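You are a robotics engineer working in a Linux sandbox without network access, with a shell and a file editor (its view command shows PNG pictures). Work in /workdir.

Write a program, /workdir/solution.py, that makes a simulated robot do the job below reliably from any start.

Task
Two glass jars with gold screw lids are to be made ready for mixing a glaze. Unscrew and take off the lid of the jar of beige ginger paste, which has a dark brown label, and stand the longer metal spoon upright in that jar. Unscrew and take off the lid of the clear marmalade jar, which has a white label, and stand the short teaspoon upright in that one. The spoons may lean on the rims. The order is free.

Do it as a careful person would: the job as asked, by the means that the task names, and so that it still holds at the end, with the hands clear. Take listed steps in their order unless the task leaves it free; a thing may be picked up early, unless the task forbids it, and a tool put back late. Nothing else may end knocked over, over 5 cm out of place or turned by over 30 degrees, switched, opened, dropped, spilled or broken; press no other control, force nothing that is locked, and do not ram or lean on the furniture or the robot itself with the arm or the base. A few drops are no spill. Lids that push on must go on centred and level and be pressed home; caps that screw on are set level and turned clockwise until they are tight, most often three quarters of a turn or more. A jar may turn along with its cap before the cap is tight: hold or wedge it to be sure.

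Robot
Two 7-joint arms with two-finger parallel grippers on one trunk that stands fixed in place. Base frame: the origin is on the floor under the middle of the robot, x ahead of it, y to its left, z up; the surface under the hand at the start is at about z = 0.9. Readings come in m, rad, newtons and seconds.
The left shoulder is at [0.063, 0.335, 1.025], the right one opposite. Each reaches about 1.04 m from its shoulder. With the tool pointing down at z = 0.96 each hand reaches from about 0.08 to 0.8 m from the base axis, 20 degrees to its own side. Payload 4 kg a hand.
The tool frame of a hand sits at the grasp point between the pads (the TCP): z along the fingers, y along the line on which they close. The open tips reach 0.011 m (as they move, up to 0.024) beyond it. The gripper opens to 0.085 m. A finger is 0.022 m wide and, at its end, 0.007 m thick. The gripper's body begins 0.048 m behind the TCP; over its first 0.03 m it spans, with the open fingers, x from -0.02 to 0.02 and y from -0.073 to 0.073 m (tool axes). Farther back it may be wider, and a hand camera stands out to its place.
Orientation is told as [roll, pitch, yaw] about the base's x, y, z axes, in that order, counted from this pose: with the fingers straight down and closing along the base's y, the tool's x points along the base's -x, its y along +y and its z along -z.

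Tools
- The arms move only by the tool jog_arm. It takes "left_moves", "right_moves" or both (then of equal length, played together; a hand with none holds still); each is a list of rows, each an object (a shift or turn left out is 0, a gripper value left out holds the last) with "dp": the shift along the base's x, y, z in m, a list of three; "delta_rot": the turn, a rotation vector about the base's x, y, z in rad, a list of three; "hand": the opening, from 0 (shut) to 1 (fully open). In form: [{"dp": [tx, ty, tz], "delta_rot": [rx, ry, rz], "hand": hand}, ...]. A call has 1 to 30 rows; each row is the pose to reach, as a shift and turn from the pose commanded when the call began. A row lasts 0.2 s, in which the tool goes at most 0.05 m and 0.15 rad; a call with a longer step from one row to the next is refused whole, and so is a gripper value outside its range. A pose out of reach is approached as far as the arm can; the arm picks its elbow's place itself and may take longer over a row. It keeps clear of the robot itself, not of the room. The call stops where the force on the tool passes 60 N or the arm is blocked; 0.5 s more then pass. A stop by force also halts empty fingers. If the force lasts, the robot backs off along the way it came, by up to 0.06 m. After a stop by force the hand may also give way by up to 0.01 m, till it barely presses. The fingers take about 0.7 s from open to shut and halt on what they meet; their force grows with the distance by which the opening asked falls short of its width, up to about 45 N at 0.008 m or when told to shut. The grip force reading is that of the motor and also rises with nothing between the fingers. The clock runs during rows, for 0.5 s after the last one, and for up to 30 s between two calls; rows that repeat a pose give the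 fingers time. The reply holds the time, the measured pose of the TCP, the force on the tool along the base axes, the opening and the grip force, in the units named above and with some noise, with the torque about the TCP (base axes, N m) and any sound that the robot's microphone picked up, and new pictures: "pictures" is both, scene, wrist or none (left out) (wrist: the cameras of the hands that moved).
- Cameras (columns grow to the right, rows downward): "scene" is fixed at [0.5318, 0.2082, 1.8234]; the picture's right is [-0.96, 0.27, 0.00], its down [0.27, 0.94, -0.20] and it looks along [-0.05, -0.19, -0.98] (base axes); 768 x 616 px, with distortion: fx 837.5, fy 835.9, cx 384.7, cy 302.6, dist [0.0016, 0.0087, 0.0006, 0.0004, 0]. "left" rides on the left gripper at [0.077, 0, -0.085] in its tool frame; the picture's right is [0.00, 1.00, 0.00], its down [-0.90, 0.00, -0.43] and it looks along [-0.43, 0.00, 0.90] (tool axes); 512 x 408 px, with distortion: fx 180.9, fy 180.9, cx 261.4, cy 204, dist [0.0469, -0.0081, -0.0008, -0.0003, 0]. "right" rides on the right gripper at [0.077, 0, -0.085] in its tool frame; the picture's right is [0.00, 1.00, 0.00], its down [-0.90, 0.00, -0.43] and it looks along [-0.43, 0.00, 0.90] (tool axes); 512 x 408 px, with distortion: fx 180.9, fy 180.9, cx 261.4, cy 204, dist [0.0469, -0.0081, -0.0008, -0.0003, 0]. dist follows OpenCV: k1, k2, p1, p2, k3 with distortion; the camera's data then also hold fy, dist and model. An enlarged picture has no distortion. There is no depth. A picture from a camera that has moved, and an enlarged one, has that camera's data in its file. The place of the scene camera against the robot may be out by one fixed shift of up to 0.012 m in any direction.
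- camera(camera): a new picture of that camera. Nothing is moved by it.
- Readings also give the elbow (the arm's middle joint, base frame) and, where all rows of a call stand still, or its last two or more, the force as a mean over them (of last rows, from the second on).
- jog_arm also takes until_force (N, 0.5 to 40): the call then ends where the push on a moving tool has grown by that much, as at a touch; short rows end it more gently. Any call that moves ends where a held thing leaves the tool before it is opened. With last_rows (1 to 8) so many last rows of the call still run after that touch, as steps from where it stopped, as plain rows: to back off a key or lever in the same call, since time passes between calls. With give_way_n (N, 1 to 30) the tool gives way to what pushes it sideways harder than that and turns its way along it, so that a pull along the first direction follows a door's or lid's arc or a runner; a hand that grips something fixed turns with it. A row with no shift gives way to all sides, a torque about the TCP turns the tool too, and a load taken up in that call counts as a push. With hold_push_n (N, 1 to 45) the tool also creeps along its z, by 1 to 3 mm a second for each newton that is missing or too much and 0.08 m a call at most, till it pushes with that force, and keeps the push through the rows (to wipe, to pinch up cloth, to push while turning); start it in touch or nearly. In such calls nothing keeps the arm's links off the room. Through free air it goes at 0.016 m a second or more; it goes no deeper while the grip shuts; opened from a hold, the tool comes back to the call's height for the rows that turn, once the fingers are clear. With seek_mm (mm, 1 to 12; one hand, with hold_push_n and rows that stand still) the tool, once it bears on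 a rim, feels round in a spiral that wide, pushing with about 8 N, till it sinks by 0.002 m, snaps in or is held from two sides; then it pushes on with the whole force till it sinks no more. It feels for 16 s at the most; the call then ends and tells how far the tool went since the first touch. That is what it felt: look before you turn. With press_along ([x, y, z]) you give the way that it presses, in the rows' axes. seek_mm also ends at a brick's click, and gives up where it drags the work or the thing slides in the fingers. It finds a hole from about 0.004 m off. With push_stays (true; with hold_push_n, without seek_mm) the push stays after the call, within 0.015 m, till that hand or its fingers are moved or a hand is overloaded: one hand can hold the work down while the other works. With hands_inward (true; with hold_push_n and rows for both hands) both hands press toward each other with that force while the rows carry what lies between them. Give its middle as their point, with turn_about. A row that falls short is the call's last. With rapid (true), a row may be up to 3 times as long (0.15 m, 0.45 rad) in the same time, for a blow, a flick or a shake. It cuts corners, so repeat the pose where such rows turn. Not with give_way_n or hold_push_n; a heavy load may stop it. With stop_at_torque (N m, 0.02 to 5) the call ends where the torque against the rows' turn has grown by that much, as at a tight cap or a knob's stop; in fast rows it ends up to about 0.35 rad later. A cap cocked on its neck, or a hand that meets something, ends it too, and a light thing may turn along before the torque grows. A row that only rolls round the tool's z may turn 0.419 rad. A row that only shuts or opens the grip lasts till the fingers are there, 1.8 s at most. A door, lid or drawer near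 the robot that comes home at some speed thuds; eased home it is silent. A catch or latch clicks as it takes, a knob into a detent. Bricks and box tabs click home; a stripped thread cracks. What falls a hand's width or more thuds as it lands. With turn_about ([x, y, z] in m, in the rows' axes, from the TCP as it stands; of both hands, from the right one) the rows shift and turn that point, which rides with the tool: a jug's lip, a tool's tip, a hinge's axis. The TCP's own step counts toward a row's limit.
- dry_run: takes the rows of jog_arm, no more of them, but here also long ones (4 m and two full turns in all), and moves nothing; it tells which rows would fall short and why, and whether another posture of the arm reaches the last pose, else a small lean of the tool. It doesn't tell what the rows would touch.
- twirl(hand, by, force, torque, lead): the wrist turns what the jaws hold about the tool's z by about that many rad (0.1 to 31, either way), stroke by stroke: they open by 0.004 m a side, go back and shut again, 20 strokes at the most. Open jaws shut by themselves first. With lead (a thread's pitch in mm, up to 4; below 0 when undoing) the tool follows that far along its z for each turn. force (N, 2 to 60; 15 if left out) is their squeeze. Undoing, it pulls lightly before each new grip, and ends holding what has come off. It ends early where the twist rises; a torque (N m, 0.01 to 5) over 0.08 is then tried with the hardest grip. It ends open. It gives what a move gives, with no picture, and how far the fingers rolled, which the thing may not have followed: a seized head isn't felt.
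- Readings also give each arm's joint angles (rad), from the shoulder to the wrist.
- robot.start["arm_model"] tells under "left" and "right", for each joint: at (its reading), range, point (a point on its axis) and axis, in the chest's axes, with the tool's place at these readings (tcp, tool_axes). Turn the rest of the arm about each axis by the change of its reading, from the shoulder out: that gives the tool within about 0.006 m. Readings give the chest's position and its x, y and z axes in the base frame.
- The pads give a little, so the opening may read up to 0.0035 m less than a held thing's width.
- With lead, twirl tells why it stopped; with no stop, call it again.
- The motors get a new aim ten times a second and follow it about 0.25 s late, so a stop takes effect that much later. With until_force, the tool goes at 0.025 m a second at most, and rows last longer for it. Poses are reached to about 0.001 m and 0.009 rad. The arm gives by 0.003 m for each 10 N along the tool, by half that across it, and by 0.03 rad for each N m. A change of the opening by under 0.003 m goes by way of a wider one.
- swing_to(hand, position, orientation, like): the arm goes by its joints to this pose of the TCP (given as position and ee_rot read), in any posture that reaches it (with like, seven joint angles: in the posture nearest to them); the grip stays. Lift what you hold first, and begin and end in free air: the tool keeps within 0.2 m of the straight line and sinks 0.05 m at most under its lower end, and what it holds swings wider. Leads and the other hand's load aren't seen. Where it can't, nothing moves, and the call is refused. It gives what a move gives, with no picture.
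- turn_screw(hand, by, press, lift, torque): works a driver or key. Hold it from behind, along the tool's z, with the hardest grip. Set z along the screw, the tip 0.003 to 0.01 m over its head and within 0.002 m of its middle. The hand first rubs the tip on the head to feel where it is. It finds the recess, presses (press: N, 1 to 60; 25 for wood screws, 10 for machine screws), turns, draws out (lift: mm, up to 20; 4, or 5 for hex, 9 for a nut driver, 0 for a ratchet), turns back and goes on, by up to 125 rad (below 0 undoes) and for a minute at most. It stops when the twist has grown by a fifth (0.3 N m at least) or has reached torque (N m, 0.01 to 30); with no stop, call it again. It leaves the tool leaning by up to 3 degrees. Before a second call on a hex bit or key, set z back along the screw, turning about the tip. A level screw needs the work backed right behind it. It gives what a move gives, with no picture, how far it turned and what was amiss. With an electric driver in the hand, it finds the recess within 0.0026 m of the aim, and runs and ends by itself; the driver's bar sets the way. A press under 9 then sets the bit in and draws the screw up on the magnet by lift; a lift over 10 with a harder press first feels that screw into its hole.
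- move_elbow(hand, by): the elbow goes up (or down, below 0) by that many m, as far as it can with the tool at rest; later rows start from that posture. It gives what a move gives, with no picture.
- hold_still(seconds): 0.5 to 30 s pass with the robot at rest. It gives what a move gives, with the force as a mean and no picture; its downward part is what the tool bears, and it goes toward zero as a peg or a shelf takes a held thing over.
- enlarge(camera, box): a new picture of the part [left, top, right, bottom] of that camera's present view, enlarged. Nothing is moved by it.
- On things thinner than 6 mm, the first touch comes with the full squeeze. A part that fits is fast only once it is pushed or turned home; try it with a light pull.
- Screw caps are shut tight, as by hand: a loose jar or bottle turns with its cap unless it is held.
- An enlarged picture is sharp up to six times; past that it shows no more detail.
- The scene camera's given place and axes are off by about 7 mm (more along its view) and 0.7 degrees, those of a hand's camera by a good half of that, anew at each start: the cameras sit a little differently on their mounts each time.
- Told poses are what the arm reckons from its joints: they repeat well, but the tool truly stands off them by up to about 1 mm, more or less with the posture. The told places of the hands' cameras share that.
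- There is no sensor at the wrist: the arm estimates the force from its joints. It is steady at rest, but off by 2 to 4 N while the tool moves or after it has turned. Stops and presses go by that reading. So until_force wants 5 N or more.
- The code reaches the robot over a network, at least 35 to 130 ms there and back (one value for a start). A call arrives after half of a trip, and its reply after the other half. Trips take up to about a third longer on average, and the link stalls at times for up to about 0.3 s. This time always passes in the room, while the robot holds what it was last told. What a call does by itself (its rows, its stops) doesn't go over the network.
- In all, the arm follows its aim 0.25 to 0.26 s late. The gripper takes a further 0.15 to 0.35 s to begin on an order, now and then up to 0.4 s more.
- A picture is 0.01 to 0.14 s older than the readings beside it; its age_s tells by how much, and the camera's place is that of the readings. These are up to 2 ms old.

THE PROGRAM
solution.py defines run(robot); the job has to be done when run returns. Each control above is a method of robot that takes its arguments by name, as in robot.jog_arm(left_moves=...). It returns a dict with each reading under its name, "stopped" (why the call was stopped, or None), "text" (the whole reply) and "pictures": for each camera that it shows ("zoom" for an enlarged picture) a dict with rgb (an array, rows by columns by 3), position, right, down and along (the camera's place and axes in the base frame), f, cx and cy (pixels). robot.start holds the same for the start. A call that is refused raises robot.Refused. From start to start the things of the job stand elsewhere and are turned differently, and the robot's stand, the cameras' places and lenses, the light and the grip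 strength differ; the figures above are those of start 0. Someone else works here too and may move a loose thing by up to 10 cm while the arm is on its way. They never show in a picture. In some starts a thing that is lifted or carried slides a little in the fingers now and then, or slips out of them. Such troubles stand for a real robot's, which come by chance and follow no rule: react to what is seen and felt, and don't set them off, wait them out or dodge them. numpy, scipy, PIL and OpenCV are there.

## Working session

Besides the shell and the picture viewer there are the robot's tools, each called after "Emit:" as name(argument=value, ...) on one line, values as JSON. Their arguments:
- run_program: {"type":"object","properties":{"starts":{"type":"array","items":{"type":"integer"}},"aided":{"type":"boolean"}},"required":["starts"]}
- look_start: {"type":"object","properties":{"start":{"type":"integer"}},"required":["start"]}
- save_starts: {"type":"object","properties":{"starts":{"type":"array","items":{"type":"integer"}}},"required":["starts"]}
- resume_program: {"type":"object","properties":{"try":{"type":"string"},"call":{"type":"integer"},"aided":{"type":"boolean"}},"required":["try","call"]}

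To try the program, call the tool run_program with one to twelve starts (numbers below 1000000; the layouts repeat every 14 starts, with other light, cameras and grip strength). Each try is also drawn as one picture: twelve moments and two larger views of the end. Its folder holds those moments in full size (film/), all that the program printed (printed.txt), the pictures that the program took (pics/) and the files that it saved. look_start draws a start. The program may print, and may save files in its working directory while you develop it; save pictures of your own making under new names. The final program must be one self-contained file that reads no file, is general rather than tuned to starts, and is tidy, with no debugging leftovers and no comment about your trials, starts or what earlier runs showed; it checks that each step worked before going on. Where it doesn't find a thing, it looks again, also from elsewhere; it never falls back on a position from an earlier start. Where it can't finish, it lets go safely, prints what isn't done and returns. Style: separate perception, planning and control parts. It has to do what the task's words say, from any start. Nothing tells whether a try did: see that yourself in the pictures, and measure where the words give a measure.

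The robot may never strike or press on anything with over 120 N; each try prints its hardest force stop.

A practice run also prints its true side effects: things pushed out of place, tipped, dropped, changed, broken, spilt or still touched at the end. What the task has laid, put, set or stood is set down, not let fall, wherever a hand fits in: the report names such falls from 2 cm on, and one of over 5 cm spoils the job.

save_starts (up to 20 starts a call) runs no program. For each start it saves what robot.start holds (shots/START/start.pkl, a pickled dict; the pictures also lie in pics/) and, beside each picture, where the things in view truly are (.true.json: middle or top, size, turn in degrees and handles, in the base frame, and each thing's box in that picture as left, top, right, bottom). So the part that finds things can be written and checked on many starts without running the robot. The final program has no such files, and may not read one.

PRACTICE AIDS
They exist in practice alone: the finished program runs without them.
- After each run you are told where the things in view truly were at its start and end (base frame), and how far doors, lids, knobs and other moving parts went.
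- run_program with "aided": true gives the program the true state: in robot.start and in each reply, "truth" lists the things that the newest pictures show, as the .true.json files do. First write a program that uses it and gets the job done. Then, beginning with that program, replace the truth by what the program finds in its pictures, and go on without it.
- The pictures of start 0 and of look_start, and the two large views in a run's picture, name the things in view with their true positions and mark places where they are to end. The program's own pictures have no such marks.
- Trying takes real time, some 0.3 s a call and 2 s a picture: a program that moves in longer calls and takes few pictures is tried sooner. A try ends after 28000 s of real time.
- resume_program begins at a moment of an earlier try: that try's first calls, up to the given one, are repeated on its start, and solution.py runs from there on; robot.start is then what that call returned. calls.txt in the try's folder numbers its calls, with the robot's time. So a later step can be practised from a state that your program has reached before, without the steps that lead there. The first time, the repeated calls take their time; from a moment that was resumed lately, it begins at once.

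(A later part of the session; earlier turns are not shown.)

```bash
cd /workdir; cat dev/src/00_head.py dev/src/05_things.py dev/src/12_search.py
```

```text
"""Unscrew the lids of two jars and stand a spoon in each.

The hands' cameras first map the counter. Then, jar by jar, one hand holds the jar while the other
unscrews the lid and sets it down; a jar that stands too cramped for that is fetched and put back.
Its spoon is picked up by the neck, passed to the other hand, which pinches the handle's end, and
lowered into the jar. After a setback the hands let go, all is looked at anew, and the step is repeated.

Parts: facts and geometry, perception, planning, control, and the job itself.
Lengths are in metres, angles in radians, poses are 4 x 4 matrices in the base frame.
"""
import itertools
from contextlib import contextmanager, suppress
from dataclasses import dataclass, replace

import cv2
import numpy as np
from scipy import ndimage
from scipy.spatial import ConvexHull, cKDTree
from scipy.spatial.distance import cdist
from scipy.spatial.transform import Rotation

# ======================================================================================
# Facts and geometry
# ======================================================================================

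COUNTER = 0.9                               # height of the work surface
UP = np.array([0.0, 0.0, 1.0])
TOOL_DOWN = np.diag([-1.0, 1.0, -1.0])      # tool axes at roll = pitch = yaw = 0
WIDE = 0.085                                # full opening of a gripper
PAD_HALF_WIDTH = 0.011
PALM_DEPTH, PALM_HALF_WIDTH = 0.048, 0.02   # its face lies that far behind the TCP
CAMERA = np.array([0.077, 0.0, -0.085])     # place of a hand's camera in the tool frame
SIDES = ("left", "right")
OTHER = {"left": "right", "right": "left"}


class Setback(Exception):
    """A step did not work out; it may be tried again after a new look."""


def heading(angle):
    """Level unit vector at this angle from the base's x."""
    return np.array([np.cos(angle), np.sin(angle), 0.0])


def bearing(direction):
    return np.arctan2(direction[1], direction[0])


def mirrored(side, point):
    """A point given for the left arm, for the arm on this side."""
    return np.array(point) * (1, 1 if side == "left" else -1, 1)


def at_height(place, z):
    return np.array([place[0], place[1], z])


def make_pose(position, fingers, camera_side):
    """Tool pose whose z is along `fingers` and whose x leans to `camera_side`."""
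    z = fingers / np.linalg.norm(fingers)
    x = camera_side - z * (camera_side @ z)
    x = x / np.linalg.norm(x)
    pose = np.eye(4)
    pose[:3] = np.column_stack([x, np.cross(z, x), z, position])
    return pose


def leaning_pose(position, toward, tilt, camera_above=True):
    """Tool pose with the wrist leaning by `tilt` from the vertical to the heading `toward`."""
    out = heading(toward)
    upper_side = UP * np.sin(tilt) - out * np.cos(tilt)
    return make_pose(position, -UP * np.cos(tilt) - out * np.sin(tilt),
                     upper_side if camera_above else -upper_side)


def shifted(pose, shift):
    moved = pose.copy()
    moved[:3, 3] += shift
    return moved


def backed(pose, distance):
    """The pose drawn back along its own fingers."""
    return shifted(pose, -distance * pose[:3, 2])


def turned(pose, rotation_vector, centre):
    turn = np.eye(4)
    turn[:3, :3] = Rotation.from_rotvec(rotation_vector).as_matrix()
    turn[:3, 3] = centre - turn[:3, :3] @ centre
    return turn @ pose


def transform(pose, points):
    """Points (n, 3) of a frame, in the base frame, for one pose or a stack of them."""
    return points @ np.swapaxes(pose[..., :3, :3], -1, -2) + pose[..., None, :3, 3]


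def tip_reach(opening):
    """How far the fingertips stand out beyond the TCP; the fingers swing on links."""
    return np.sqrt(0.0572 ** 2 - (opening / 2 - 0.0052) ** 2) - 0.033


def tip_depth(axes, opening):
    """How far the lowest corner of the fingertips lies under the TCP of a tool with these axes."""
    x, y, z = axes[2, :3]
    return PAD_HALF_WIDTH * abs(x) + (opening / 2 + 0.007) * abs(y) - tip_reach(opening) * z


def finger_balls(opening):
    """Balls (x, y, z, radius; tool frame) that cover the fingers and the palm."""
    tip, pad = tip_reach(opening), opening / 2
    one = [(pad + 0.004, tip - 0.009, 0.011), (pad + 0.006, tip - 0.027, 0.012),
           (pad + 0.014, tip - 0.052, 0.017), (0.6 * pad + 0.004, -0.052, 0.017),
           (0.5 * pad + 0.036, -0.062, 0.017), (0.2 * pad + 0.046, -0.085, 0.017),
           (0.017, -0.076, 0.027)]
    return np.array([(0.0, sign * y, z, r) for y, z, r in one for sign in (-1, 1)])


WRIST_BALLS = np.array(
    [(0, 0, z, 0.041) for z in (-0.125, -0.155, -0.185, -0.215)] + [(0, 0, -0.25, 0.048)]
    + [(-0.037, y, z, 0.018) for y in (-0.009, 0.009) for z in (-0.096, -0.113)]    # cable box
    + [(0.081, 0, -0.1, 0.021), (0.055, 0, -0.116, 0.012)]                          # camera
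    + [(x, y, -0.151, 0.019) for x in (0.04, 0.06) for y in (-0.032, 0, 0.032)])    # sensor bar


def hand_balls(opening):
    return np.vstack([finger_balls(opening), WRIST_BALLS])


# Along a spoon from the bowl's tip, in thousandths of its length:
# distance, half width, and height of the edge while it lies with the bowl up.
SPOON_SHAPE = np.array([
    (0, 0, 82), (0, 18, 82), (16, 42, 82), (42, 66, 82), (85, 90, 83), (132, 100, 84),
    (175, 103, 85), (222, 95, 86), (265, 74, 87), (296, 48, 88), (318, 24, 90), (345, 16, 92),
    (423, 16, 87), (530, 21, 66), (635, 26, 42), (740, 29, 21), (820, 31, 11), (925, 32, 8),
    (968, 32, 12), (990, 23, 14), (1000, 0, 15)]) / 1000


@dataclass
class Spoon:
    """As it lies, its frame has the origin on the counter under the bowl's tip, x toward the handle and z up."""
    name: str
    length: float
    pose: np.ndarray = None
    bowl_down: bool = False
    standing: bool = False

    @property
    def edge(self):
        """Points along one of its edges, from the bowl's tip on."""
        along, half_width, height = SPOON_SHAPE.T
        if self.bowl_down:
            height = 0.084 + 0.04 * along - height
        return np.column_stack([along, half_width, height]) * self.length

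    @property
    def neck(self):
        """Point of the middle line that stands high enough to be gripped and leaves the handle's end free."""
        return self.point(0.56 if self.bowl_down else 0.47)

    def point(self, share):
        """Point of the middle line at this share of the length from the tip."""
        along, _, height = self.edge.T
        return np.array([share * self.length, 0.0, np.interp(share * self.length, along, height)])

    def outline(self, step=0.004):
        return segments(np.vstack([self.edge, self.edge[::-1] * [1, -1, 1]]), step=step)

    def balls(self):
        shares = np.linspace(0.08, 0.98, 13)
        widths = np.interp(shares * self.length, *self.edge.T[:2])
        return np.array([[*self.point(share), width + 0.001] for share, width in zip(shares, widths)])


@dataclass
class Jar:
    """Heights are counted from the counter."""
    name: str
    radius: float
    label: tuple                # heights of two plain edges of its label
    open_ring: tuple            # radius and height of the plainest ring that shows when it is open
    filled: bool
    rim: float
    rim_radius: float
    lid_radius: float
    lid_bottom: float
    lid_top: float
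    lead: float                 # rise of the lid per radian
    spoon: Spoon
    place: np.ndarray = None
    home: np.ndarray = None     # where it belongs, while it stands elsewhere to be opened
    closed: bool = True
    lid_in_doubt: bool = False  # from the first turn of the lid until it is set down
    lid_place: np.ndarray = None

    @property
    def top(self):
        return COUNTER + (self.lid_top if self.closed else self.rim)

    def undone(self):
        """What is still to be done with this jar."""
        steps = [(self.closed, f"the lid of the {self.name} is not off"),
                 (self.home is not None, f"the {self.name} is not back in its place"),
                 (not self.spoon.standing, f"the {self.spoon.name} does not stand in the {self.name}")]
        return [text for is_open, text in steps if is_open]

    def lid_balls(self):
        return np.array([[*(self.lid_radius - 0.01) * heading(angle) + 0.009 * UP, 0.012]
                         for angle in np.arange(8) * np.pi / 4])

    def top_ring(self, closed):
        return (self.lid_radius - 0.0013, self.lid_top - 0.001) if closed else self.open_ring

    def outline(self, closed, eye):
        """Its top and its label as seen from `eye`, which is counted from its place."""
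        lines = [ring(*self.top_ring(closed))]
        front, half = bearing(eye), np.arccos(min(self.radius / np.hypot(*eye[:2]), 1))
        if half > 0.9:
            lines += [ring(self.radius, z, front, 0.8 * half) for z in self.label]
            lines += [ring(self.lid_radius, self.lid_bottom + 0.0015, front, 0.8 * half)] if closed else []
            lines += [[(self.radius - 0.0005) * heading(front + side) + z * UP for z in self.label]
                      for side in (-half, half)]
        return segments(*lines)


@dataclass
class Load:
    """A thing in a hand. The origin of its own frame is on the counter while it rests there."""
    name: str
    pose: np.ndarray        # in the tool frame
    own_balls: np.ndarray   # in its own frame
    pinched: bool = False   # a spoon, held flat by the end of its handle

    def balls(self):
        return np.column_stack([transform(self.pose, self.own_balls[:, :3]), self.own_balls[:, 3]])


def jars_of_the_job():
    return [Jar("marmalade jar", radius=0.036, label=(0.0085, 0.063), open_ring=(0.026, 0.102), filled=False,
                rim=0.103, rim_radius=0.028, lid_radius=0.0305, lid_bottom=0.092, lid_top=0.106,
                lead=0.0008, spoon=Spoon("teaspoon", 0.14)),
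            Jar("ginger paste jar", radius=0.0375, label=(0.0165, 0.0595), open_ring=(0.0343, 0.103), filled=True,
                rim=0.125, rim_radius=0.032, lid_radius=0.0345, lid_bottom=0.117, lid_top=0.128,
                lead=0.0015, spoon=Spoon("long spoon", 0.189))]


CELL = 0.002
PLAN_X, PLAN_Y = np.meshgrid(np.arange(0.2, 1.0, CELL), np.arange(-0.55, 0.55, CELL), indexing="ij")


def seen_from_above(view, z):
    """The view laid onto the level plane at height z, and where that plane is seen well."""
    pixels, depth = view.project(np.dstack([PLAN_X, PLAN_Y, np.full_like(PLAN_X, z)]))
    seen = view.sees(pixels, depth) & (depth < 3.5 * (view.origin[2] - z))
    return sample(view.rgb, pixels), cv2.erode(seen.astype(np.uint8), np.ones((5, 5))) > 0


def plan_edges(views, z):
    """Edges on the level plane at height z; those of other heights blur away between views."""
    total, count = 0.0, 0.0
    for view in views:
        rgb, seen = seen_from_above(view, z)
        if seen.any():
            total = total + spread(edge_field(rgb, seen), 1.0) * seen[..., None]
            count = count + seen
    return (total / np.maximum(count, 3)[..., None]).astype(np.float32)


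def scan(layers, outline):
    """Match of an outline with its origin at each cell of the plan; `layers` maps z to edges."""
    heights = np.array(list(layers))
    middles, runs = outline.mean(1), outline[:, 1] - outline[:, 0]
    margin = int(np.abs(middles[:, :2]).max() / CELL) + 2
    total = np.zeros(np.add(PLAN_X.shape, 2 * margin), np.float32)
    for middle, run in zip(middles, runs):
        edges = layers[heights[np.abs(heights - middle[2]).argmin()]]
        row, column = margin - np.rint(middle[:2] / CELL).astype(int)
        total[row:row + PLAN_X.shape[0], column:column + PLAN_X.shape[1]] += agreement(
            edges, np.complex64(run[1] + 1j * run[0]))
    return total[margin:-margin, margin:-margin] / len(outline)


def peaks(scores, count, apart):
    """Cells of the best local maxima."""
    rows, columns = np.nonzero(scores == ndimage.maximum_filter(scores, int(apart / CELL)))
    order = np.argsort(-scores[rows, columns])[:count]
    return list(zip(rows[order], columns[order]))


def level_poses(rows):
    """Poses on the counter from rows of (x, y, turn)."""
    poses = np.tile(np.eye(4), (len(rows), 1, 1))
    poses[:, :3, :3] = Rotation.from_rotvec(rows[:, 2:] * UP).as_matrix()
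    poses[:, :2, 3], poses[:, 2, 3] = rows[:, :2], COUNTER
    return poses


def placed(poses, outline):
    return transform(poses, outline.reshape(-1, 3)).reshape(len(poses), *outline.shape)


def yellowness(views, points):
    """Of each point, over the views that see it: near 0 for steel and glass, over 0.5 for gold."""
    values = []
    for view in views:
        pixels, depth = view.project(points[None])
        red, green, blue = sample(view.rgb, pixels)[0].astype(float).T
        value = (np.minimum(red, green) - blue) / (np.maximum(red, green) + 10)
        values.append(np.ma.array(value, mask=~view.sees(pixels, depth)[0]))
    return np.ma.median(np.ma.array(values), axis=0).filled(0.0)


def fit_jar(views, jar, place, closed, reach):
    """The jar's place near a guess, and how well it matches."""
    def outlines_at(shifts, eye):
        return jar.outline(closed, eye - place) + (place + np.pad(shifts, ((0, 0), (0, 1))))[:, None, None]

    shift, score = fit(views, outlines_at, [reach, reach], int(reach / 0.001) + 1)
    return place + at_height(shift, 0.0), score


def jar_sightings(views, jar):
    """(likelihood, place, closed) wherever the jar may be."""
    sightings = []
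    for closed in (True, False) if jar.lid_in_doubt else (jar.closed,):
        radius, z = jar.top_ring(closed)
        tops = scan({z: plan_edges(views, COUNTER + z)}, segments(ring(radius, z)))
        for cell in peaks(tops, 6, 0.04):
            place, whole = fit_jar(views, jar, np.array([PLAN_X[cell], PLAN_Y[cell], COUNTER]), closed, 0.004)
            # Lids are gold and the paste is beige; through an open, empty jar the counter shows.
            is_yellow = np.median(yellowness(views, place + ring(0.7 * radius, z))) > 0.22
            right_colour = is_yellow == (closed or jar.filled)
            sightings.append((tops[cell] + whole + 0.3 * right_colour + 0.1 * closed, place, closed))
    return sightings


def find_jars(views, jars, taken):
    """The likeliest sighting of each jar, none at the place of another; the place is None if it is not seen."""
    def are_apart(choice):
        places = taken + [place for _, place, _ in choice if place is not None]
        return all(np.linalg.norm(first - second) > 0.05 for first, second in itertools.combinations(places, 2))

    choices = itertools.product(*(jar_sightings(views, jar) + [(1.05, None, jar.closed)] for jar in jars))
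    return max(filter(are_apart, choices), key=lambda choice: sum(sighting[0] for sighting in choice))


def sees_handle(cloud, scene, jar):
    """Whether edge points rise from the jar's mouth as far as the handle of its spoon should."""
    stick_out = jar.spoon.length - jar.rim
    rise = cloud[:, 2] - jar.top
    over_mouth = np.linalg.norm((cloud - jar.place)[:, :2], axis=1) < jar.rim_radius + 0.6 * rise
    is_new = scene.room(cloud[:, None], 0.0, [jar.name, jar.spoon.name]) > 0.005
    counts = np.histogram(rise[over_mouth & is_new], np.linspace(0.25, 0.85, 4) * stick_out)[0]
    return bool((counts >= 8).all())


def spoon_candidates(views, border, spoon):
    """Poses at which this spoon may lie on the counter, likeliest first."""
    on_counter = inside(border, np.dstack([PLAN_X, PLAN_Y])) > 0.018
    layers = {z: plan_edges(views, z) * on_counter[..., None] for z in COUNTER + np.array([0.003, 0.009, 0.015])}
    turns = level_poses(np.array([(0, 0, turn) for turn in np.radians(np.arange(0, 360, 4))]))
    middle = np.array([spoon.length / 2, 0, 0])
    scores = np.array([scan(layers, outline)
                       for outline in placed(turns, spoon.outline(spoon.length / 22) - middle)])
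    poses = []
    for row, column in peaks(scores.max(0), 5, 0.04):
        turn = turns[scores[:, row, column].argmax()]
        poses.append(shifted(turn, [PLAN_X[row, column], PLAN_Y[row, column], 0] - turn[:3, :3] @ middle))
    return poses


def fit_spoon(views, spoon, pose, normal, reach, swing):
    """The spoon's pose near a guess, and how well it matches.

    It may be shifted within the plane that has this normal, and turned about the normal."""
    middle = transform(pose, spoon.point(0.5)[None])[0]
    across = np.cross(normal, pose[:3, 0])
    across /= np.linalg.norm(across)
    along = np.cross(across, normal)

    def poses(rows):
        moves = np.tile(np.eye(4), (len(rows), 1, 1))
        moves[:, :3, :3] = Rotation.from_rotvec(rows[:, 2:] * normal).as_matrix()
        moves[:, :3, 3] = middle - moves[:, :3, :3] @ middle + rows[:, :1] * along + rows[:, 1:2] * across
        return moves @ pose

    outline = spoon.outline()
    best, score = fit(views, lambda rows, _: placed(poses(rows), outline), [reach, reach, swing], 7)
    return poses(best[None])[0], score
```

```bash
cd /workdir; cat dev/src/10_perception.py dev/src/24_plans.py
```

```text
# ======================================================================================
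# Perception
# ======================================================================================

class View:
    """A picture without distortion, with the place that it was taken from.

    `balls` (centres, radii) cover the robot; what lies behind them counts as not seen."""

    def __init__(self, picture, origin, balls=None):
        self.origin = origin
        self.axes = np.array([picture["right"], picture["down"], picture["along"]])
        self.focal = picture["f"]
        self.lens = np.array([[self.focal, 0, picture["cx"]],
                              [0, picture.get("fy", self.focal), picture["cy"]], [0, 0, 1]])
        self.rgb = np.ascontiguousarray(picture["rgb"])
        filled = np.ones(self.rgb.shape[:2], np.uint8)
        if "dist" in picture:
            self.rgb, filled = (cv2.undistort(image, self.lens, np.array(picture["dist"]))
                                for image in (self.rgb, filled))
        self.sight = np.full(filled.shape, np.inf, np.float32)      # depth up to the robot
        if balls is not None:
            self._hide(*balls)
        self.sight[~ndimage.binary_erosion(filled, iterations=4)] = 0
        self._edges = {}

    def _hide(self, centres, radii):
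        rows, columns = np.mgrid[1:self.sight.shape[0]:3, 1:self.sight.shape[1]:3]
        rays = self.rays(columns, rows)
        lengths = np.linalg.norm(rays, axis=-1)
        centres = centres - self.origin
        along = rays @ centres.T / lengths[..., None]
        hit = ((centres ** 2).sum(1) - along ** 2 < radii ** 2) & (along > radii)
        depth = np.where(hit, along, np.inf).min(-1) / lengths
        self.sight = cv2.resize(depth.astype(np.float32), self.sight.shape[::-1],
                                interpolation=cv2.INTER_NEAREST)

    def rays(self, columns, rows):
        """Directions through pixels, one unit of depth long."""
        pixels = np.stack([columns, rows, np.ones_like(rows)], -1)
        return pixels @ (np.linalg.inv(self.lens).T @ self.axes)

    def project(self, points):
        """Pixels (column + i row) and depths of points."""
        scaled = (points - self.origin) @ (self.lens @ self.axes).T
        depth = np.maximum(scaled[..., 2], 1e-3)
        return (scaled[..., 0] + 1j * scaled[..., 1]) / depth, depth

    def sees(self, pixels, depth):
        return (depth > 0.02) & (depth < sample(self.sight, pixels, cv2.INTER_NEAREST))

    def edges(self, blur):
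        """The picture's edge field, spread over about `blur` pixels."""
        level = int(np.clip(np.round(2 * np.log2(blur)), 0, 8))
        if None not in self._edges:
            self._edges[None] = edge_field(self.rgb, self.sight > 0.3)
        if level not in self._edges:
            self._edges[level] = spread(self._edges[None], 2 ** (level / 2))
        return self._edges[level]


def sample(image, pixels, interpolation=cv2.INTER_LINEAR):
    """Values of an image at pixels (column + i row); zero outside it."""
    flat = pixels.reshape(len(pixels), -1).astype(np.complex64)
    values = cv2.remap(image, flat.real.copy(), flat.imag.copy(), interpolation)
    return values.reshape(pixels.shape + image.shape[2:])


def edge_field(rgb, seen):
    """Thin edges, each as a vector at twice the edge's angle; faint ones are shorter."""
    smooth = cv2.GaussianBlur(rgb.astype(np.float32), (0, 0), 0.8)
    slopes = cv2.Sobel(smooth, -1, 1, 0) + 1j * cv2.Sobel(smooth, -1, 0, 1)
    slope = np.take_along_axis(slopes, np.abs(slopes).argmax(2)[..., None], 2)[..., 0]
    grain = np.median(np.abs(slope[seen])) + 2.0
    thin = cv2.Canny(slope.real.astype(np.int16), slope.imag.astype(np.int16),
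                     1.5 * grain, 2.5 * grain, L2gradient=True) > 0
    field = -slope ** 2 / (np.abs(slope) ** 2 + (2.5 * grain) ** 2) * thin
    return np.dstack([field.real, field.imag]).astype(np.float32)


def spread(field, blur):
    """Widen the edges of a field; a full edge keeps about the length 1."""
    wide = cv2.GaussianBlur(field, (0, 0), blur) * np.float32(2.5 * blur)
    return wide / np.maximum(1, np.linalg.norm(wide, axis=2, keepdims=True) ** 0.7)


def agreement(edges, directions):
    """1 where an edge runs along the direction (complex), -1 where it runs across."""
    doubled = directions ** 2 / (np.abs(directions) ** 2 + 1e-12)
    return edges[..., 0] * doubled.real + edges[..., 1] * doubled.imag


def match(views, outlines_at, rows, tolerance):
    """How well the outline of each row of parameters lies on edges: about 0 to 1.

    `outlines_at` turns the rows and the place of a camera into outlines (n, segments, 2 ends, 3)."""
    total, count = np.zeros((2, len(rows)))
    for view in views:
        ends, depths = view.project(outlines_at(rows, view.origin))
        pixels = ends.mean(-1)
        seen = view.sees(pixels, depths[..., 0])
        edges = sample(view.edges(tolerance * view.focal / np.median(depths[0])), pixels)
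        total += (agreement(edges, ends[..., 1] - ends[..., 0]) * seen).sum(1)
        count += seen.sum(1)
    return total / np.maximum(count, max(0.5 * seen.shape[1], 0.8 * count.max()))


def fit(views, outlines_at, spans, count):
    """Search round zero, coarse to fine, for the parameters that match best; give them and their match.

    The first parameter is a length. The first grid has `count` values of each, within +- its span."""
    best, steps = np.zeros(len(spans)), 2 * np.array(spans) / (count - 1)
    while steps[0] > 0.0001:
        grid = np.array(list(itertools.product(np.arange(count) - (count - 1) / 2, repeat=len(spans))))
        trials = best + grid * steps
        best = trials[match(views, outlines_at, trials, steps[0]).argmax()]
        steps, count = 0.55 * steps, 7
    return best, float(match(views, outlines_at, best[None], 0.0008)[0])


def segments(*lines, step=0.004):
    """Short segments (n, 2, 3) that run along polylines."""
    pieces = []
    for line in lines:
        run = np.append(0, np.cumsum(np.linalg.norm(np.diff(line, axis=0), axis=1)))
        marks = np.linspace(0, run[-1], max(int(run[-1] / step), 1) + 1)
        points = np.column_stack([np.interp(marks, run, values) for values in np.transpose(line)])
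        pieces.append(np.stack([points[:-1], points[1:]], 1))
    return np.concatenate(pieces)


def ring(radius, z, middle=0.0, half_angle=np.pi):
    angles = middle + np.linspace(-half_angle, half_angle, 49)
    return np.column_stack([radius * np.cos(angles), radius * np.sin(angles), np.full(49, z)])


def find_mount_error(pictures, tool, gap):
    """True less told place of a hand's camera (tool frame), from where it sees its own pads.

    The pictures share the opening; the last one was taken at the pose `tool`."""
    steady = np.percentile([picture["rgb"] for picture in pictures], 70, axis=0).astype(np.uint8)
    view = View({**pictures[-1], "rgb": steady}, pictures[-1]["position"])
    brightness = np.log(cv2.GaussianBlur(steady.astype(np.float32).sum(2), (0, 0), 0.6) + 30)
    brightness = cv2.undistort(brightness, view.lens, np.array(pictures[-1]["dist"]))
    x, y, tip = PAD_HALF_WIDTH, gap / 2, tip_reach(gap)
    pad = segments([(x, y + 0.0013, tip - 0.034), (x, y + 0.0013, tip - 0.003)],
                   [(x, y + 0.006, tip - 0.002), (x, y + 0.002, tip - 0.002)],
                   [(x - 0.003, y, tip), (0.003 - x, y, tip)],
                   [(-x, y, tip - 0.004), (-x, y, tip - 0.034)], step=0.001)
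    pads = np.concatenate([pad, pad[:, ::-1] * [1, -1, 1]])

    def contrast(errors, reach):
        points = (pads - errors[:, None, None]).reshape(len(errors), -1, 3)
        ends = view.project(transform(tool, points))[0].reshape(len(errors), -1, 2)
        outward = 1j * reach * np.exp(1j * np.angle(ends[..., 1] - ends[..., 0]))
        middles = ends.mean(-1)
        rise = sample(brightness, middles + outward) - sample(brightness, middles - outward)
        return rise.mean(1)

    grid = np.array(list(itertools.product(np.linspace(-1, 1, 15), repeat=3)))
    error = np.zeros(3)
    for span, reach in ((0.011, 2.0), (0.003, 1.0), (0.001, 0.7)):
        trials = error + span * grid
        error = trials[contrast(trials, reach).argmax()]
    return error


ALL_ROUND = np.radians(np.arange(0, 360, 15))
DRAG_OPENING, PICK_OPENING, TAKE_OPENING = 0.001, 0.03, 0.05
JAR_FLOOR = 0.005
SPOTS = np.array([(x, y, COUNTER) for x in np.arange(0.3, 0.8, 0.02) for y in np.arange(-0.45, 0.46, 0.02)])


def approach(grasp, *distances):
    return [backed(grasp, distance) for distance in distances] + [grasp]


@contextmanager
def supposing(thing, field, value):
    """Plan as if a thing were elsewhere, or nowhere."""
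    true_value = getattr(thing, field)
    setattr(thing, field, value)
    try:
        yield
    finally:
        setattr(thing, field, true_value)


def plan_opening(planner, jar):
    """Ways for the hand that turns the lid and for the one that holds the jar.

    The turning way is: hover, grasp, three steps of one stroke, lid lifted."""
    holds, twists = [], []
    for toward, tilt, height in itertools.product(ALL_ROUND, np.radians([68, 76, 84]), (0.042, 0.058)):
        palm = PALM_DEPTH * np.sin(tilt) - PALM_HALF_WIDTH * np.cos(tilt)
        grasp = backed(leaning_pose(jar.place + height * UP, toward, tilt), max(jar.radius + 0.004 - palm, 0))
        holds.append((0.0, approach(grasp, 0.09, 0.06, 0.03)))
    for toward, tilt, stroke, camera_above in itertools.product(
            ALL_ROUND, np.radians([0, 15, 30, 45, 60]), np.radians([90, 60, 40]), (True, False)):
        grasp = leaning_pose(jar.place, toward, tilt, camera_above)
        grasp = shifted(grasp, (jar.lid_bottom - 0.003 + tip_depth(grasp, 2 * jar.lid_radius)) * UP)
        steps = [shifted(turned(grasp, angle * UP, jar.place), jar.lead * angle * UP)
                 for angle in np.linspace(0, stroke, 4)]
        twists.append((tilt + 1.2 / stroke, [backed(grasp, 0.07), *steps, shifted(steps[-1], 0.035 * UP)]))
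    holding, twisting = ({side: planner.ways(side, options, hand_balls(WIDE), [jar.name]) for side in SIDES}
                         for options in (holds, twists))
    return best_pair(cheapest_first(twisting["left"] + twisting["right"]),
                     lambda twist: clear_of(holding[OTHER[twist.side]], twist), f"open the {jar.name}")


def corridor_room(scene, jar, goals, ignore=()):
    """Least room beside the jar on the straight line to each goal; what it touches at the start is no hindrance."""
    lines = jar.place + (goals - jar.place)[:, None] * np.linspace(0, 1, 40)[:, None]
    room = scene.floor_room(lines, [jar.name, *ignore]) - jar.radius
    return room.min(1) - np.minimum(room[:, 0], 0)


def plan_carrying(planner, jar, goal):
    """A way to carry the jar, unturned and as low as may be.

    It is: two hovers, grasp, lifted, seven steps to over the goal, down, off."""
    lift = UP * (0.007 if corridor_room(planner.scene, jar, goal[None])[0] > 0.003 else 0.025)
    options = []
    for toward, tilt in itertools.product(np.radians(np.arange(0, 360, 7.5)), np.radians([12, 22, 32, 45, 60])):
        grasp = leaning_pose(jar.place + (jar.lid_top - 0.029) * UP, toward, tilt)
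        down = shifted(grasp, goal - jar.place)
        carry = [shifted(grasp, lift + (goal - jar.place) * share) for share in np.linspace(0, 1, 8)]
        options.append((0.0, [*approach(grasp, 0.07, 0.035), *carry, down, backed(down, 0.07)]))
    with supposing(jar, "place", None):
        ways = cheapest_first(way for side in SIDES for way in planner.ways(side, options, hand_balls(WIDE)))
    if not ways:
        raise Setback(f"there is no room to carry the {jar.name}")
    return ways[0]


def plan_work_spot(planner, jar):
    """A place to which the jar can be carried in a straight line, and where it can be opened."""
    scene = planner.scene
    on_the_way = corridor_room(scene, jar, SPOTS, scene.flat_things())
    there = scene.floor_room(SPOTS, [jar.name]) - jar.radius
    costs = (np.linalg.norm(SPOTS - jar.place, axis=1) + 1.5 * np.abs(SPOTS[:, 0] - 0.5)
             - 3 * np.minimum(there, 0.08) - 20 * np.minimum(on_the_way, 0.01)
             - 10 * np.clip(corridor_room(scene, jar, SPOTS), 0, 0.005))
    usable = [index for index in np.argsort(costs) if on_the_way[index] > -0.005 and there[index] > 0.01]
    for spot in SPOTS[usable[:48:3]]:
        with suppress(Setback):
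            plan_carrying(planner, jar, spot)
            with supposing(jar, "place", spot):
                plan_opening(planner, jar)
            return spot
    raise Setback(f"there is no place at which the {jar.name} can be opened")


def spot_costs(scene, *places):
    """Costs of the spots: by their distances from these places, and for being near the counter's edge."""
    return (20 * np.maximum(0.13 - inside(scene.border, SPOTS), 0)
            + sum(2 * np.linalg.norm((SPOTS - place)[:, :2], axis=1) for place in places))


def plan_putting_down(planner, side, joints, load, other_arm, keep_away):
    """A way to set a load on a free patch of counter, far from the places in `keep_away`: hover, down, off."""
    tool = planner.arms[side].forward(joints[None])[0][0]
    middle = at_height(load.own_balls[:, :3].mean(0), 0)
    radius = (np.linalg.norm(load.own_balls[:, :2] - middle[:2], axis=1) + load.own_balls[:, 3]).max()
    slope = 0.45 if load.pinched else 0.0       # a pinched spoon comes down bowl first
    rest = shifted(turned(np.linalg.inv(load.pose), [0, -slope, 0], np.zeros(3)), -middle)
    balls = hand_balls(WIDE if load.name == "lid" else PICK_OPENING)
    rest = shifted(rest, max((balls[:, 3] - transform(rest, balls[:, :3])[:, 2]).max() - 0.001, 0) * UP)
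    room = planner.scene.floor_room(SPOTS) - radius
    costs = spot_costs(planner.scene, tool[:3, 3]) + 3 * crowding(room)
    for place in keep_away:
        costs += 8 * np.maximum(0.2 - np.linalg.norm(SPOTS - place, axis=1), 0)
    options = []
    for index in [index for index in np.argsort(costs) if room[index] > 0.01][:120:2]:
        for angle in ALL_ROUND[::3]:
            down = shifted(turned(rest, angle * UP, np.zeros(3)), SPOTS[index])
            options.append((costs[index], [shifted(down, 0.05 * UP), down, backed(down, 0.06)]))
    ways = planner.ways(side, options, balls, ["counter"], joints, other_arm) if options else []
    if not ways:
        raise Setback(f"there is no room to put the {load.name} down")
    return ways[0]


def plan_picks(planner, side, spoon):
    """Ways to take a lying spoon by the edges of its neck: three hovers, grasp, lifted."""
    neck = transform(spoon.pose, spoon.neck[None])[0]
    along = heading(bearing(spoon.pose[:3, 0]))
    options = []
    for pitch, roll, camera_side in itertools.product(np.radians([0, -15, 15, -30, 30]),
                                                      np.radians([0, -12, 12]), (-1, 1)):
        grasp = turned(make_pose(neck, -UP, camera_side * along), pitch * np.cross(UP, along), neck)
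        grasp = turned(grasp, roll * along, neck)
        depth = max(tip_depth(grasp, opening) for opening in (0.007, PICK_OPENING))
        grasp = backed(grasp, (neck[2] - depth - COUNTER - 0.0015) / grasp[2, 2])
        options.append((1.5 * abs(pitch) + 6 * abs(roll) + 0.3 * camera_side,
                        [*approach(grasp, 0.09, 0.05, 0.02), shifted(grasp, 0.04 * UP)]))
    return planner.ways(side, options, hand_balls(PICK_OPENING), [spoon.name, "counter"])


def end_pinch(spoon, slant, camera_out):
    """Tool pose (spoon frame) that pinches the handle's end flat, at a slant to the handle."""
    fingers = np.array([-np.cos(slant), np.sin(slant), 0.0])
    crossing = spoon.point(1 - 0.016 / spoon.length)
    return make_pose(crossing - 0.008 * fingers, fingers, np.array([1.0 if camera_out else -1.0, 0, 0]))


def standing_poses(jar, facing, pinch):
    """Tool poses that lower a pinched spoon, its bowl open to the heading `facing`, into the jar.

    They are: hover, bowl at the mouth, standing (or fingertips just over the rim), off."""
    tip = jar.place + JAR_FLOOR * UP - 0.055 * jar.spoon.length * heading(facing)
    down = make_pose(tip, heading(facing), UP) @ pinch
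    mouth = shifted(down, (jar.rim - JAR_FLOOR + 0.005) * UP)
    down = shifted(down, max(jar.top + 0.003 + tip_depth(down, 0.004) - down[2, 3], 0) * UP)
    return [shifted(mouth, 0.025 * UP), mouth, down, backed(down, 0.07)]


def plan_watches(planner, side, jar):
    """Ways for a camera with a free sight of the jar's mouth: a pose, then four close beside it."""
    beside = [(0.004, 0.018, 0), (0.018, 0.008, 0), (0.018, -0.01, 0), (0.002, -0.018, 0)]
    ways = []
    for distance in (0.24, 0.32):
        options = []
        for toward, tilt in itertools.product(ALL_ROUND, np.radians([35, 50, 65])):
            pose = leaning_pose(at_height(jar.place, jar.top + 0.03), toward, tilt)
            pose = shifted(backed(pose, distance), -pose[:3, :3] @ CAMERA)
            options.append((abs(tilt - 0.95) + 8 * (distance - 0.24),
                            [pose] + [shifted(pose, pose[:3, :3] @ step) for step in beside]))
        sight = [(*CAMERA + reach * UP, 0.012) for reach in np.arange(0.04, distance - 0.07, 0.02)]
        ways += planner.ways(side, options, np.vstack([hand_balls(WIDE), sight]))
    return cheapest_first(ways)


def plan_watch(planner, jar):
    watches = cheapest_first(way for side in SIDES for way in plan_watches(planner, side, jar))
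    if not watches:
        raise Setback(f"there is no free sight of the {jar.name}")
    return watches[0]


def plan_standing(planner, side, jar, pinch, watches, count=25):
    """The way for the hand that lowers the spoon, and one of the `watches` for the other, best facing the bowl."""
    def partners(standing):
        face = (standing.poses[0] @ np.linalg.inv(pinch))[:3, 2]
        return clear_of([replace(watch, cost=watch.cost + 2 - 2 * abs(face @ watch.poses[0, :3, 2]))
                         for watch in watches], standing)

    options = [(0.0, standing_poses(jar, facing, pinch)) for facing in ALL_ROUND]
    return best_pair(planner.ways(side, options, hand_balls(PICK_OPENING), [jar.name]), partners,
                     f"stand the {jar.spoon.name} in the {jar.name}", count)


def plan_spoon(planner, jar):
    """The way to pick the spoon up, the pinches that suit the other hand, and a way of that hand into the jar."""
    plans = []
    for side in SIDES:
        picks = plan_picks(planner, side, jar.spoon)
        if not picks:
            continue
        watches = plan_watches(planner, side, jar)
        for slant, camera_out in itertools.product(np.radians([20, 35, 50, 65]), (True, False)):
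            pinches, pairs = [], []
            for pinch in (end_pinch(jar.spoon, sign * slant, camera_out) for sign in (1, -1)):
                with suppress(Setback):
                    pairs.append(plan_standing(planner, OTHER[side], jar, pinch, watches, count=3))
                    pinches.append(pinch)
            if pairs:
                standing, watch = pairs[0]
                cost = picks[0].cost + standing.cost + 0.3 * watch.cost + 0.5 * abs(slant - 0.7) - len(pairs)
                plans.append((cost, picks[0], pinches, standing))
    if not plans:
        raise Setback(f"there is no room to bring the {jar.spoon.name} into the {jar.name}")
    return min(plans, key=lambda plan: plan[0])[1:]


def plan_drags(planner, spoon, shift):
    """Ways to slide a lying spoon by a shift under the shut fingertips: hover, touch, four steps, off."""
    lowest_edge = np.array([-PAD_HALF_WIDTH, 0.0, tip_reach(DRAG_OPENING)])
    options = []
    for share, toward, tilt in itertools.product((0.18, 0.88), ALL_ROUND, np.radians([10, 25, 40])):
        touch = leaning_pose(at_height(transform(spoon.pose, spoon.point(share)[None])[0], COUNTER + 0.003),
                             toward, tilt)
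        touch = shifted(touch, -touch[:3, :3] @ lowest_edge)
        steps = [shifted(touch, part * shift) for part in np.linspace(0, 1, 5)]
        options.append((share + tilt, [shifted(touch, 0.035 * UP), *steps, backed(steps[-1], 0.07)]))
    with supposing(spoon, "pose", None):
        return cheapest_first(way for side in SIDES
                              for way in planner.ways(side, options, hand_balls(DRAG_OPENING), ["counter"]))


def plan_dragging(planner, jar):
    """A way to slide the jar's spoon to where it can be picked up."""
    scene, spoon = planner.scene, jar.spoon
    balls = spoon.balls()
    shifts = (SPOTS - transform(spoon.pose, spoon.neck[None])) * (1, 1, 0)
    passed = transform(spoon.pose, balls[:, :3]) + shifts[:, None, None] * np.linspace(0, 1, 12)[:, None, None]
    room = (scene.floor_room(passed, [spoon.name, "lid"]) - balls[:, 3]).min(-1)
    lengths = np.linalg.norm(shifts, axis=1)
    costs = (lengths + 1.5 * np.abs(SPOTS[:, 0] - 0.5) + 0.1 * spot_costs(scene)
             - 5 * np.minimum(scene.floor_room(SPOTS, [spoon.name]), 0.09))
    usable = (room.min(1) > np.minimum(room[:, 0], 0) - 0.004) & (lengths > 0.04) & (lengths < 0.22)
    for shift in shifts[[index for index in np.argsort(costs) if usable[index]][:48:4]]:
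        for way in plan_drags(planner, spoon, shift)[:1]:
            with suppress(Setback), supposing(spoon, "pose", shifted(spoon.pose, shift)):
                plan_spoon(planner, jar)
                return way
    raise Setback(f"there is no room to get at the {spoon.name}")


def plan_hand_over(planner, side, joints, load, spoon, pinches, standing):
    """Ways for the giving hand (offer, off) and the taking one (two hovers, pinch), low over free counter."""
    tool = planner.arms[side].forward(joints[None])[0][0]
    costs = (spot_costs(planner.scene, tool[:3, 3], standing.poses[0, :3, 3])
             + 8 * np.maximum(0.13 - planner.scene.floor_room(SPOTS), 0))
    options = []
    for index, height, angle, dip in itertools.product(
            np.argsort(costs)[[0, 8, 25, 60, 120]], (0.11, 0.17), ALL_ROUND[::2], np.radians([10, 40, 70])):
        pose = np.eye(4)
        pose[:3, :3] = Rotation.from_euler("yz", [-dip, angle]).as_matrix()
        pose[:3, 3] = SPOTS[index] + height * UP - pose[:3, :3] @ spoon.neck
        offer = pose @ np.linalg.inv(load.pose)
        options.append((costs[index] + 4 * height, [offer, backed(offer, 0.07)]))
    offers = planner.ways(side, options, np.vstack([hand_balls(PICK_OPENING), load.balls()]), near=joints)

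    def takings(offer):
        options = [(0.0, approach(offer.poses[0] @ load.pose @ pinch, 0.07, 0.035)) for pinch in pinches]
        ways = planner.ways(OTHER[side], options, hand_balls(TAKE_OPENING), near=standing.postures[0])
        bare = np.isin(np.arange(len(offer.radii)) - len(hand_balls(0)), range(len(load.own_balls)), invert=True)
        return clear_of(ways, replace(offer, centres=offer.centres[:, bare], radii=offer.radii[bare]))

    return best_pair(offers, takings, f"hand the {spoon.name} over")
```

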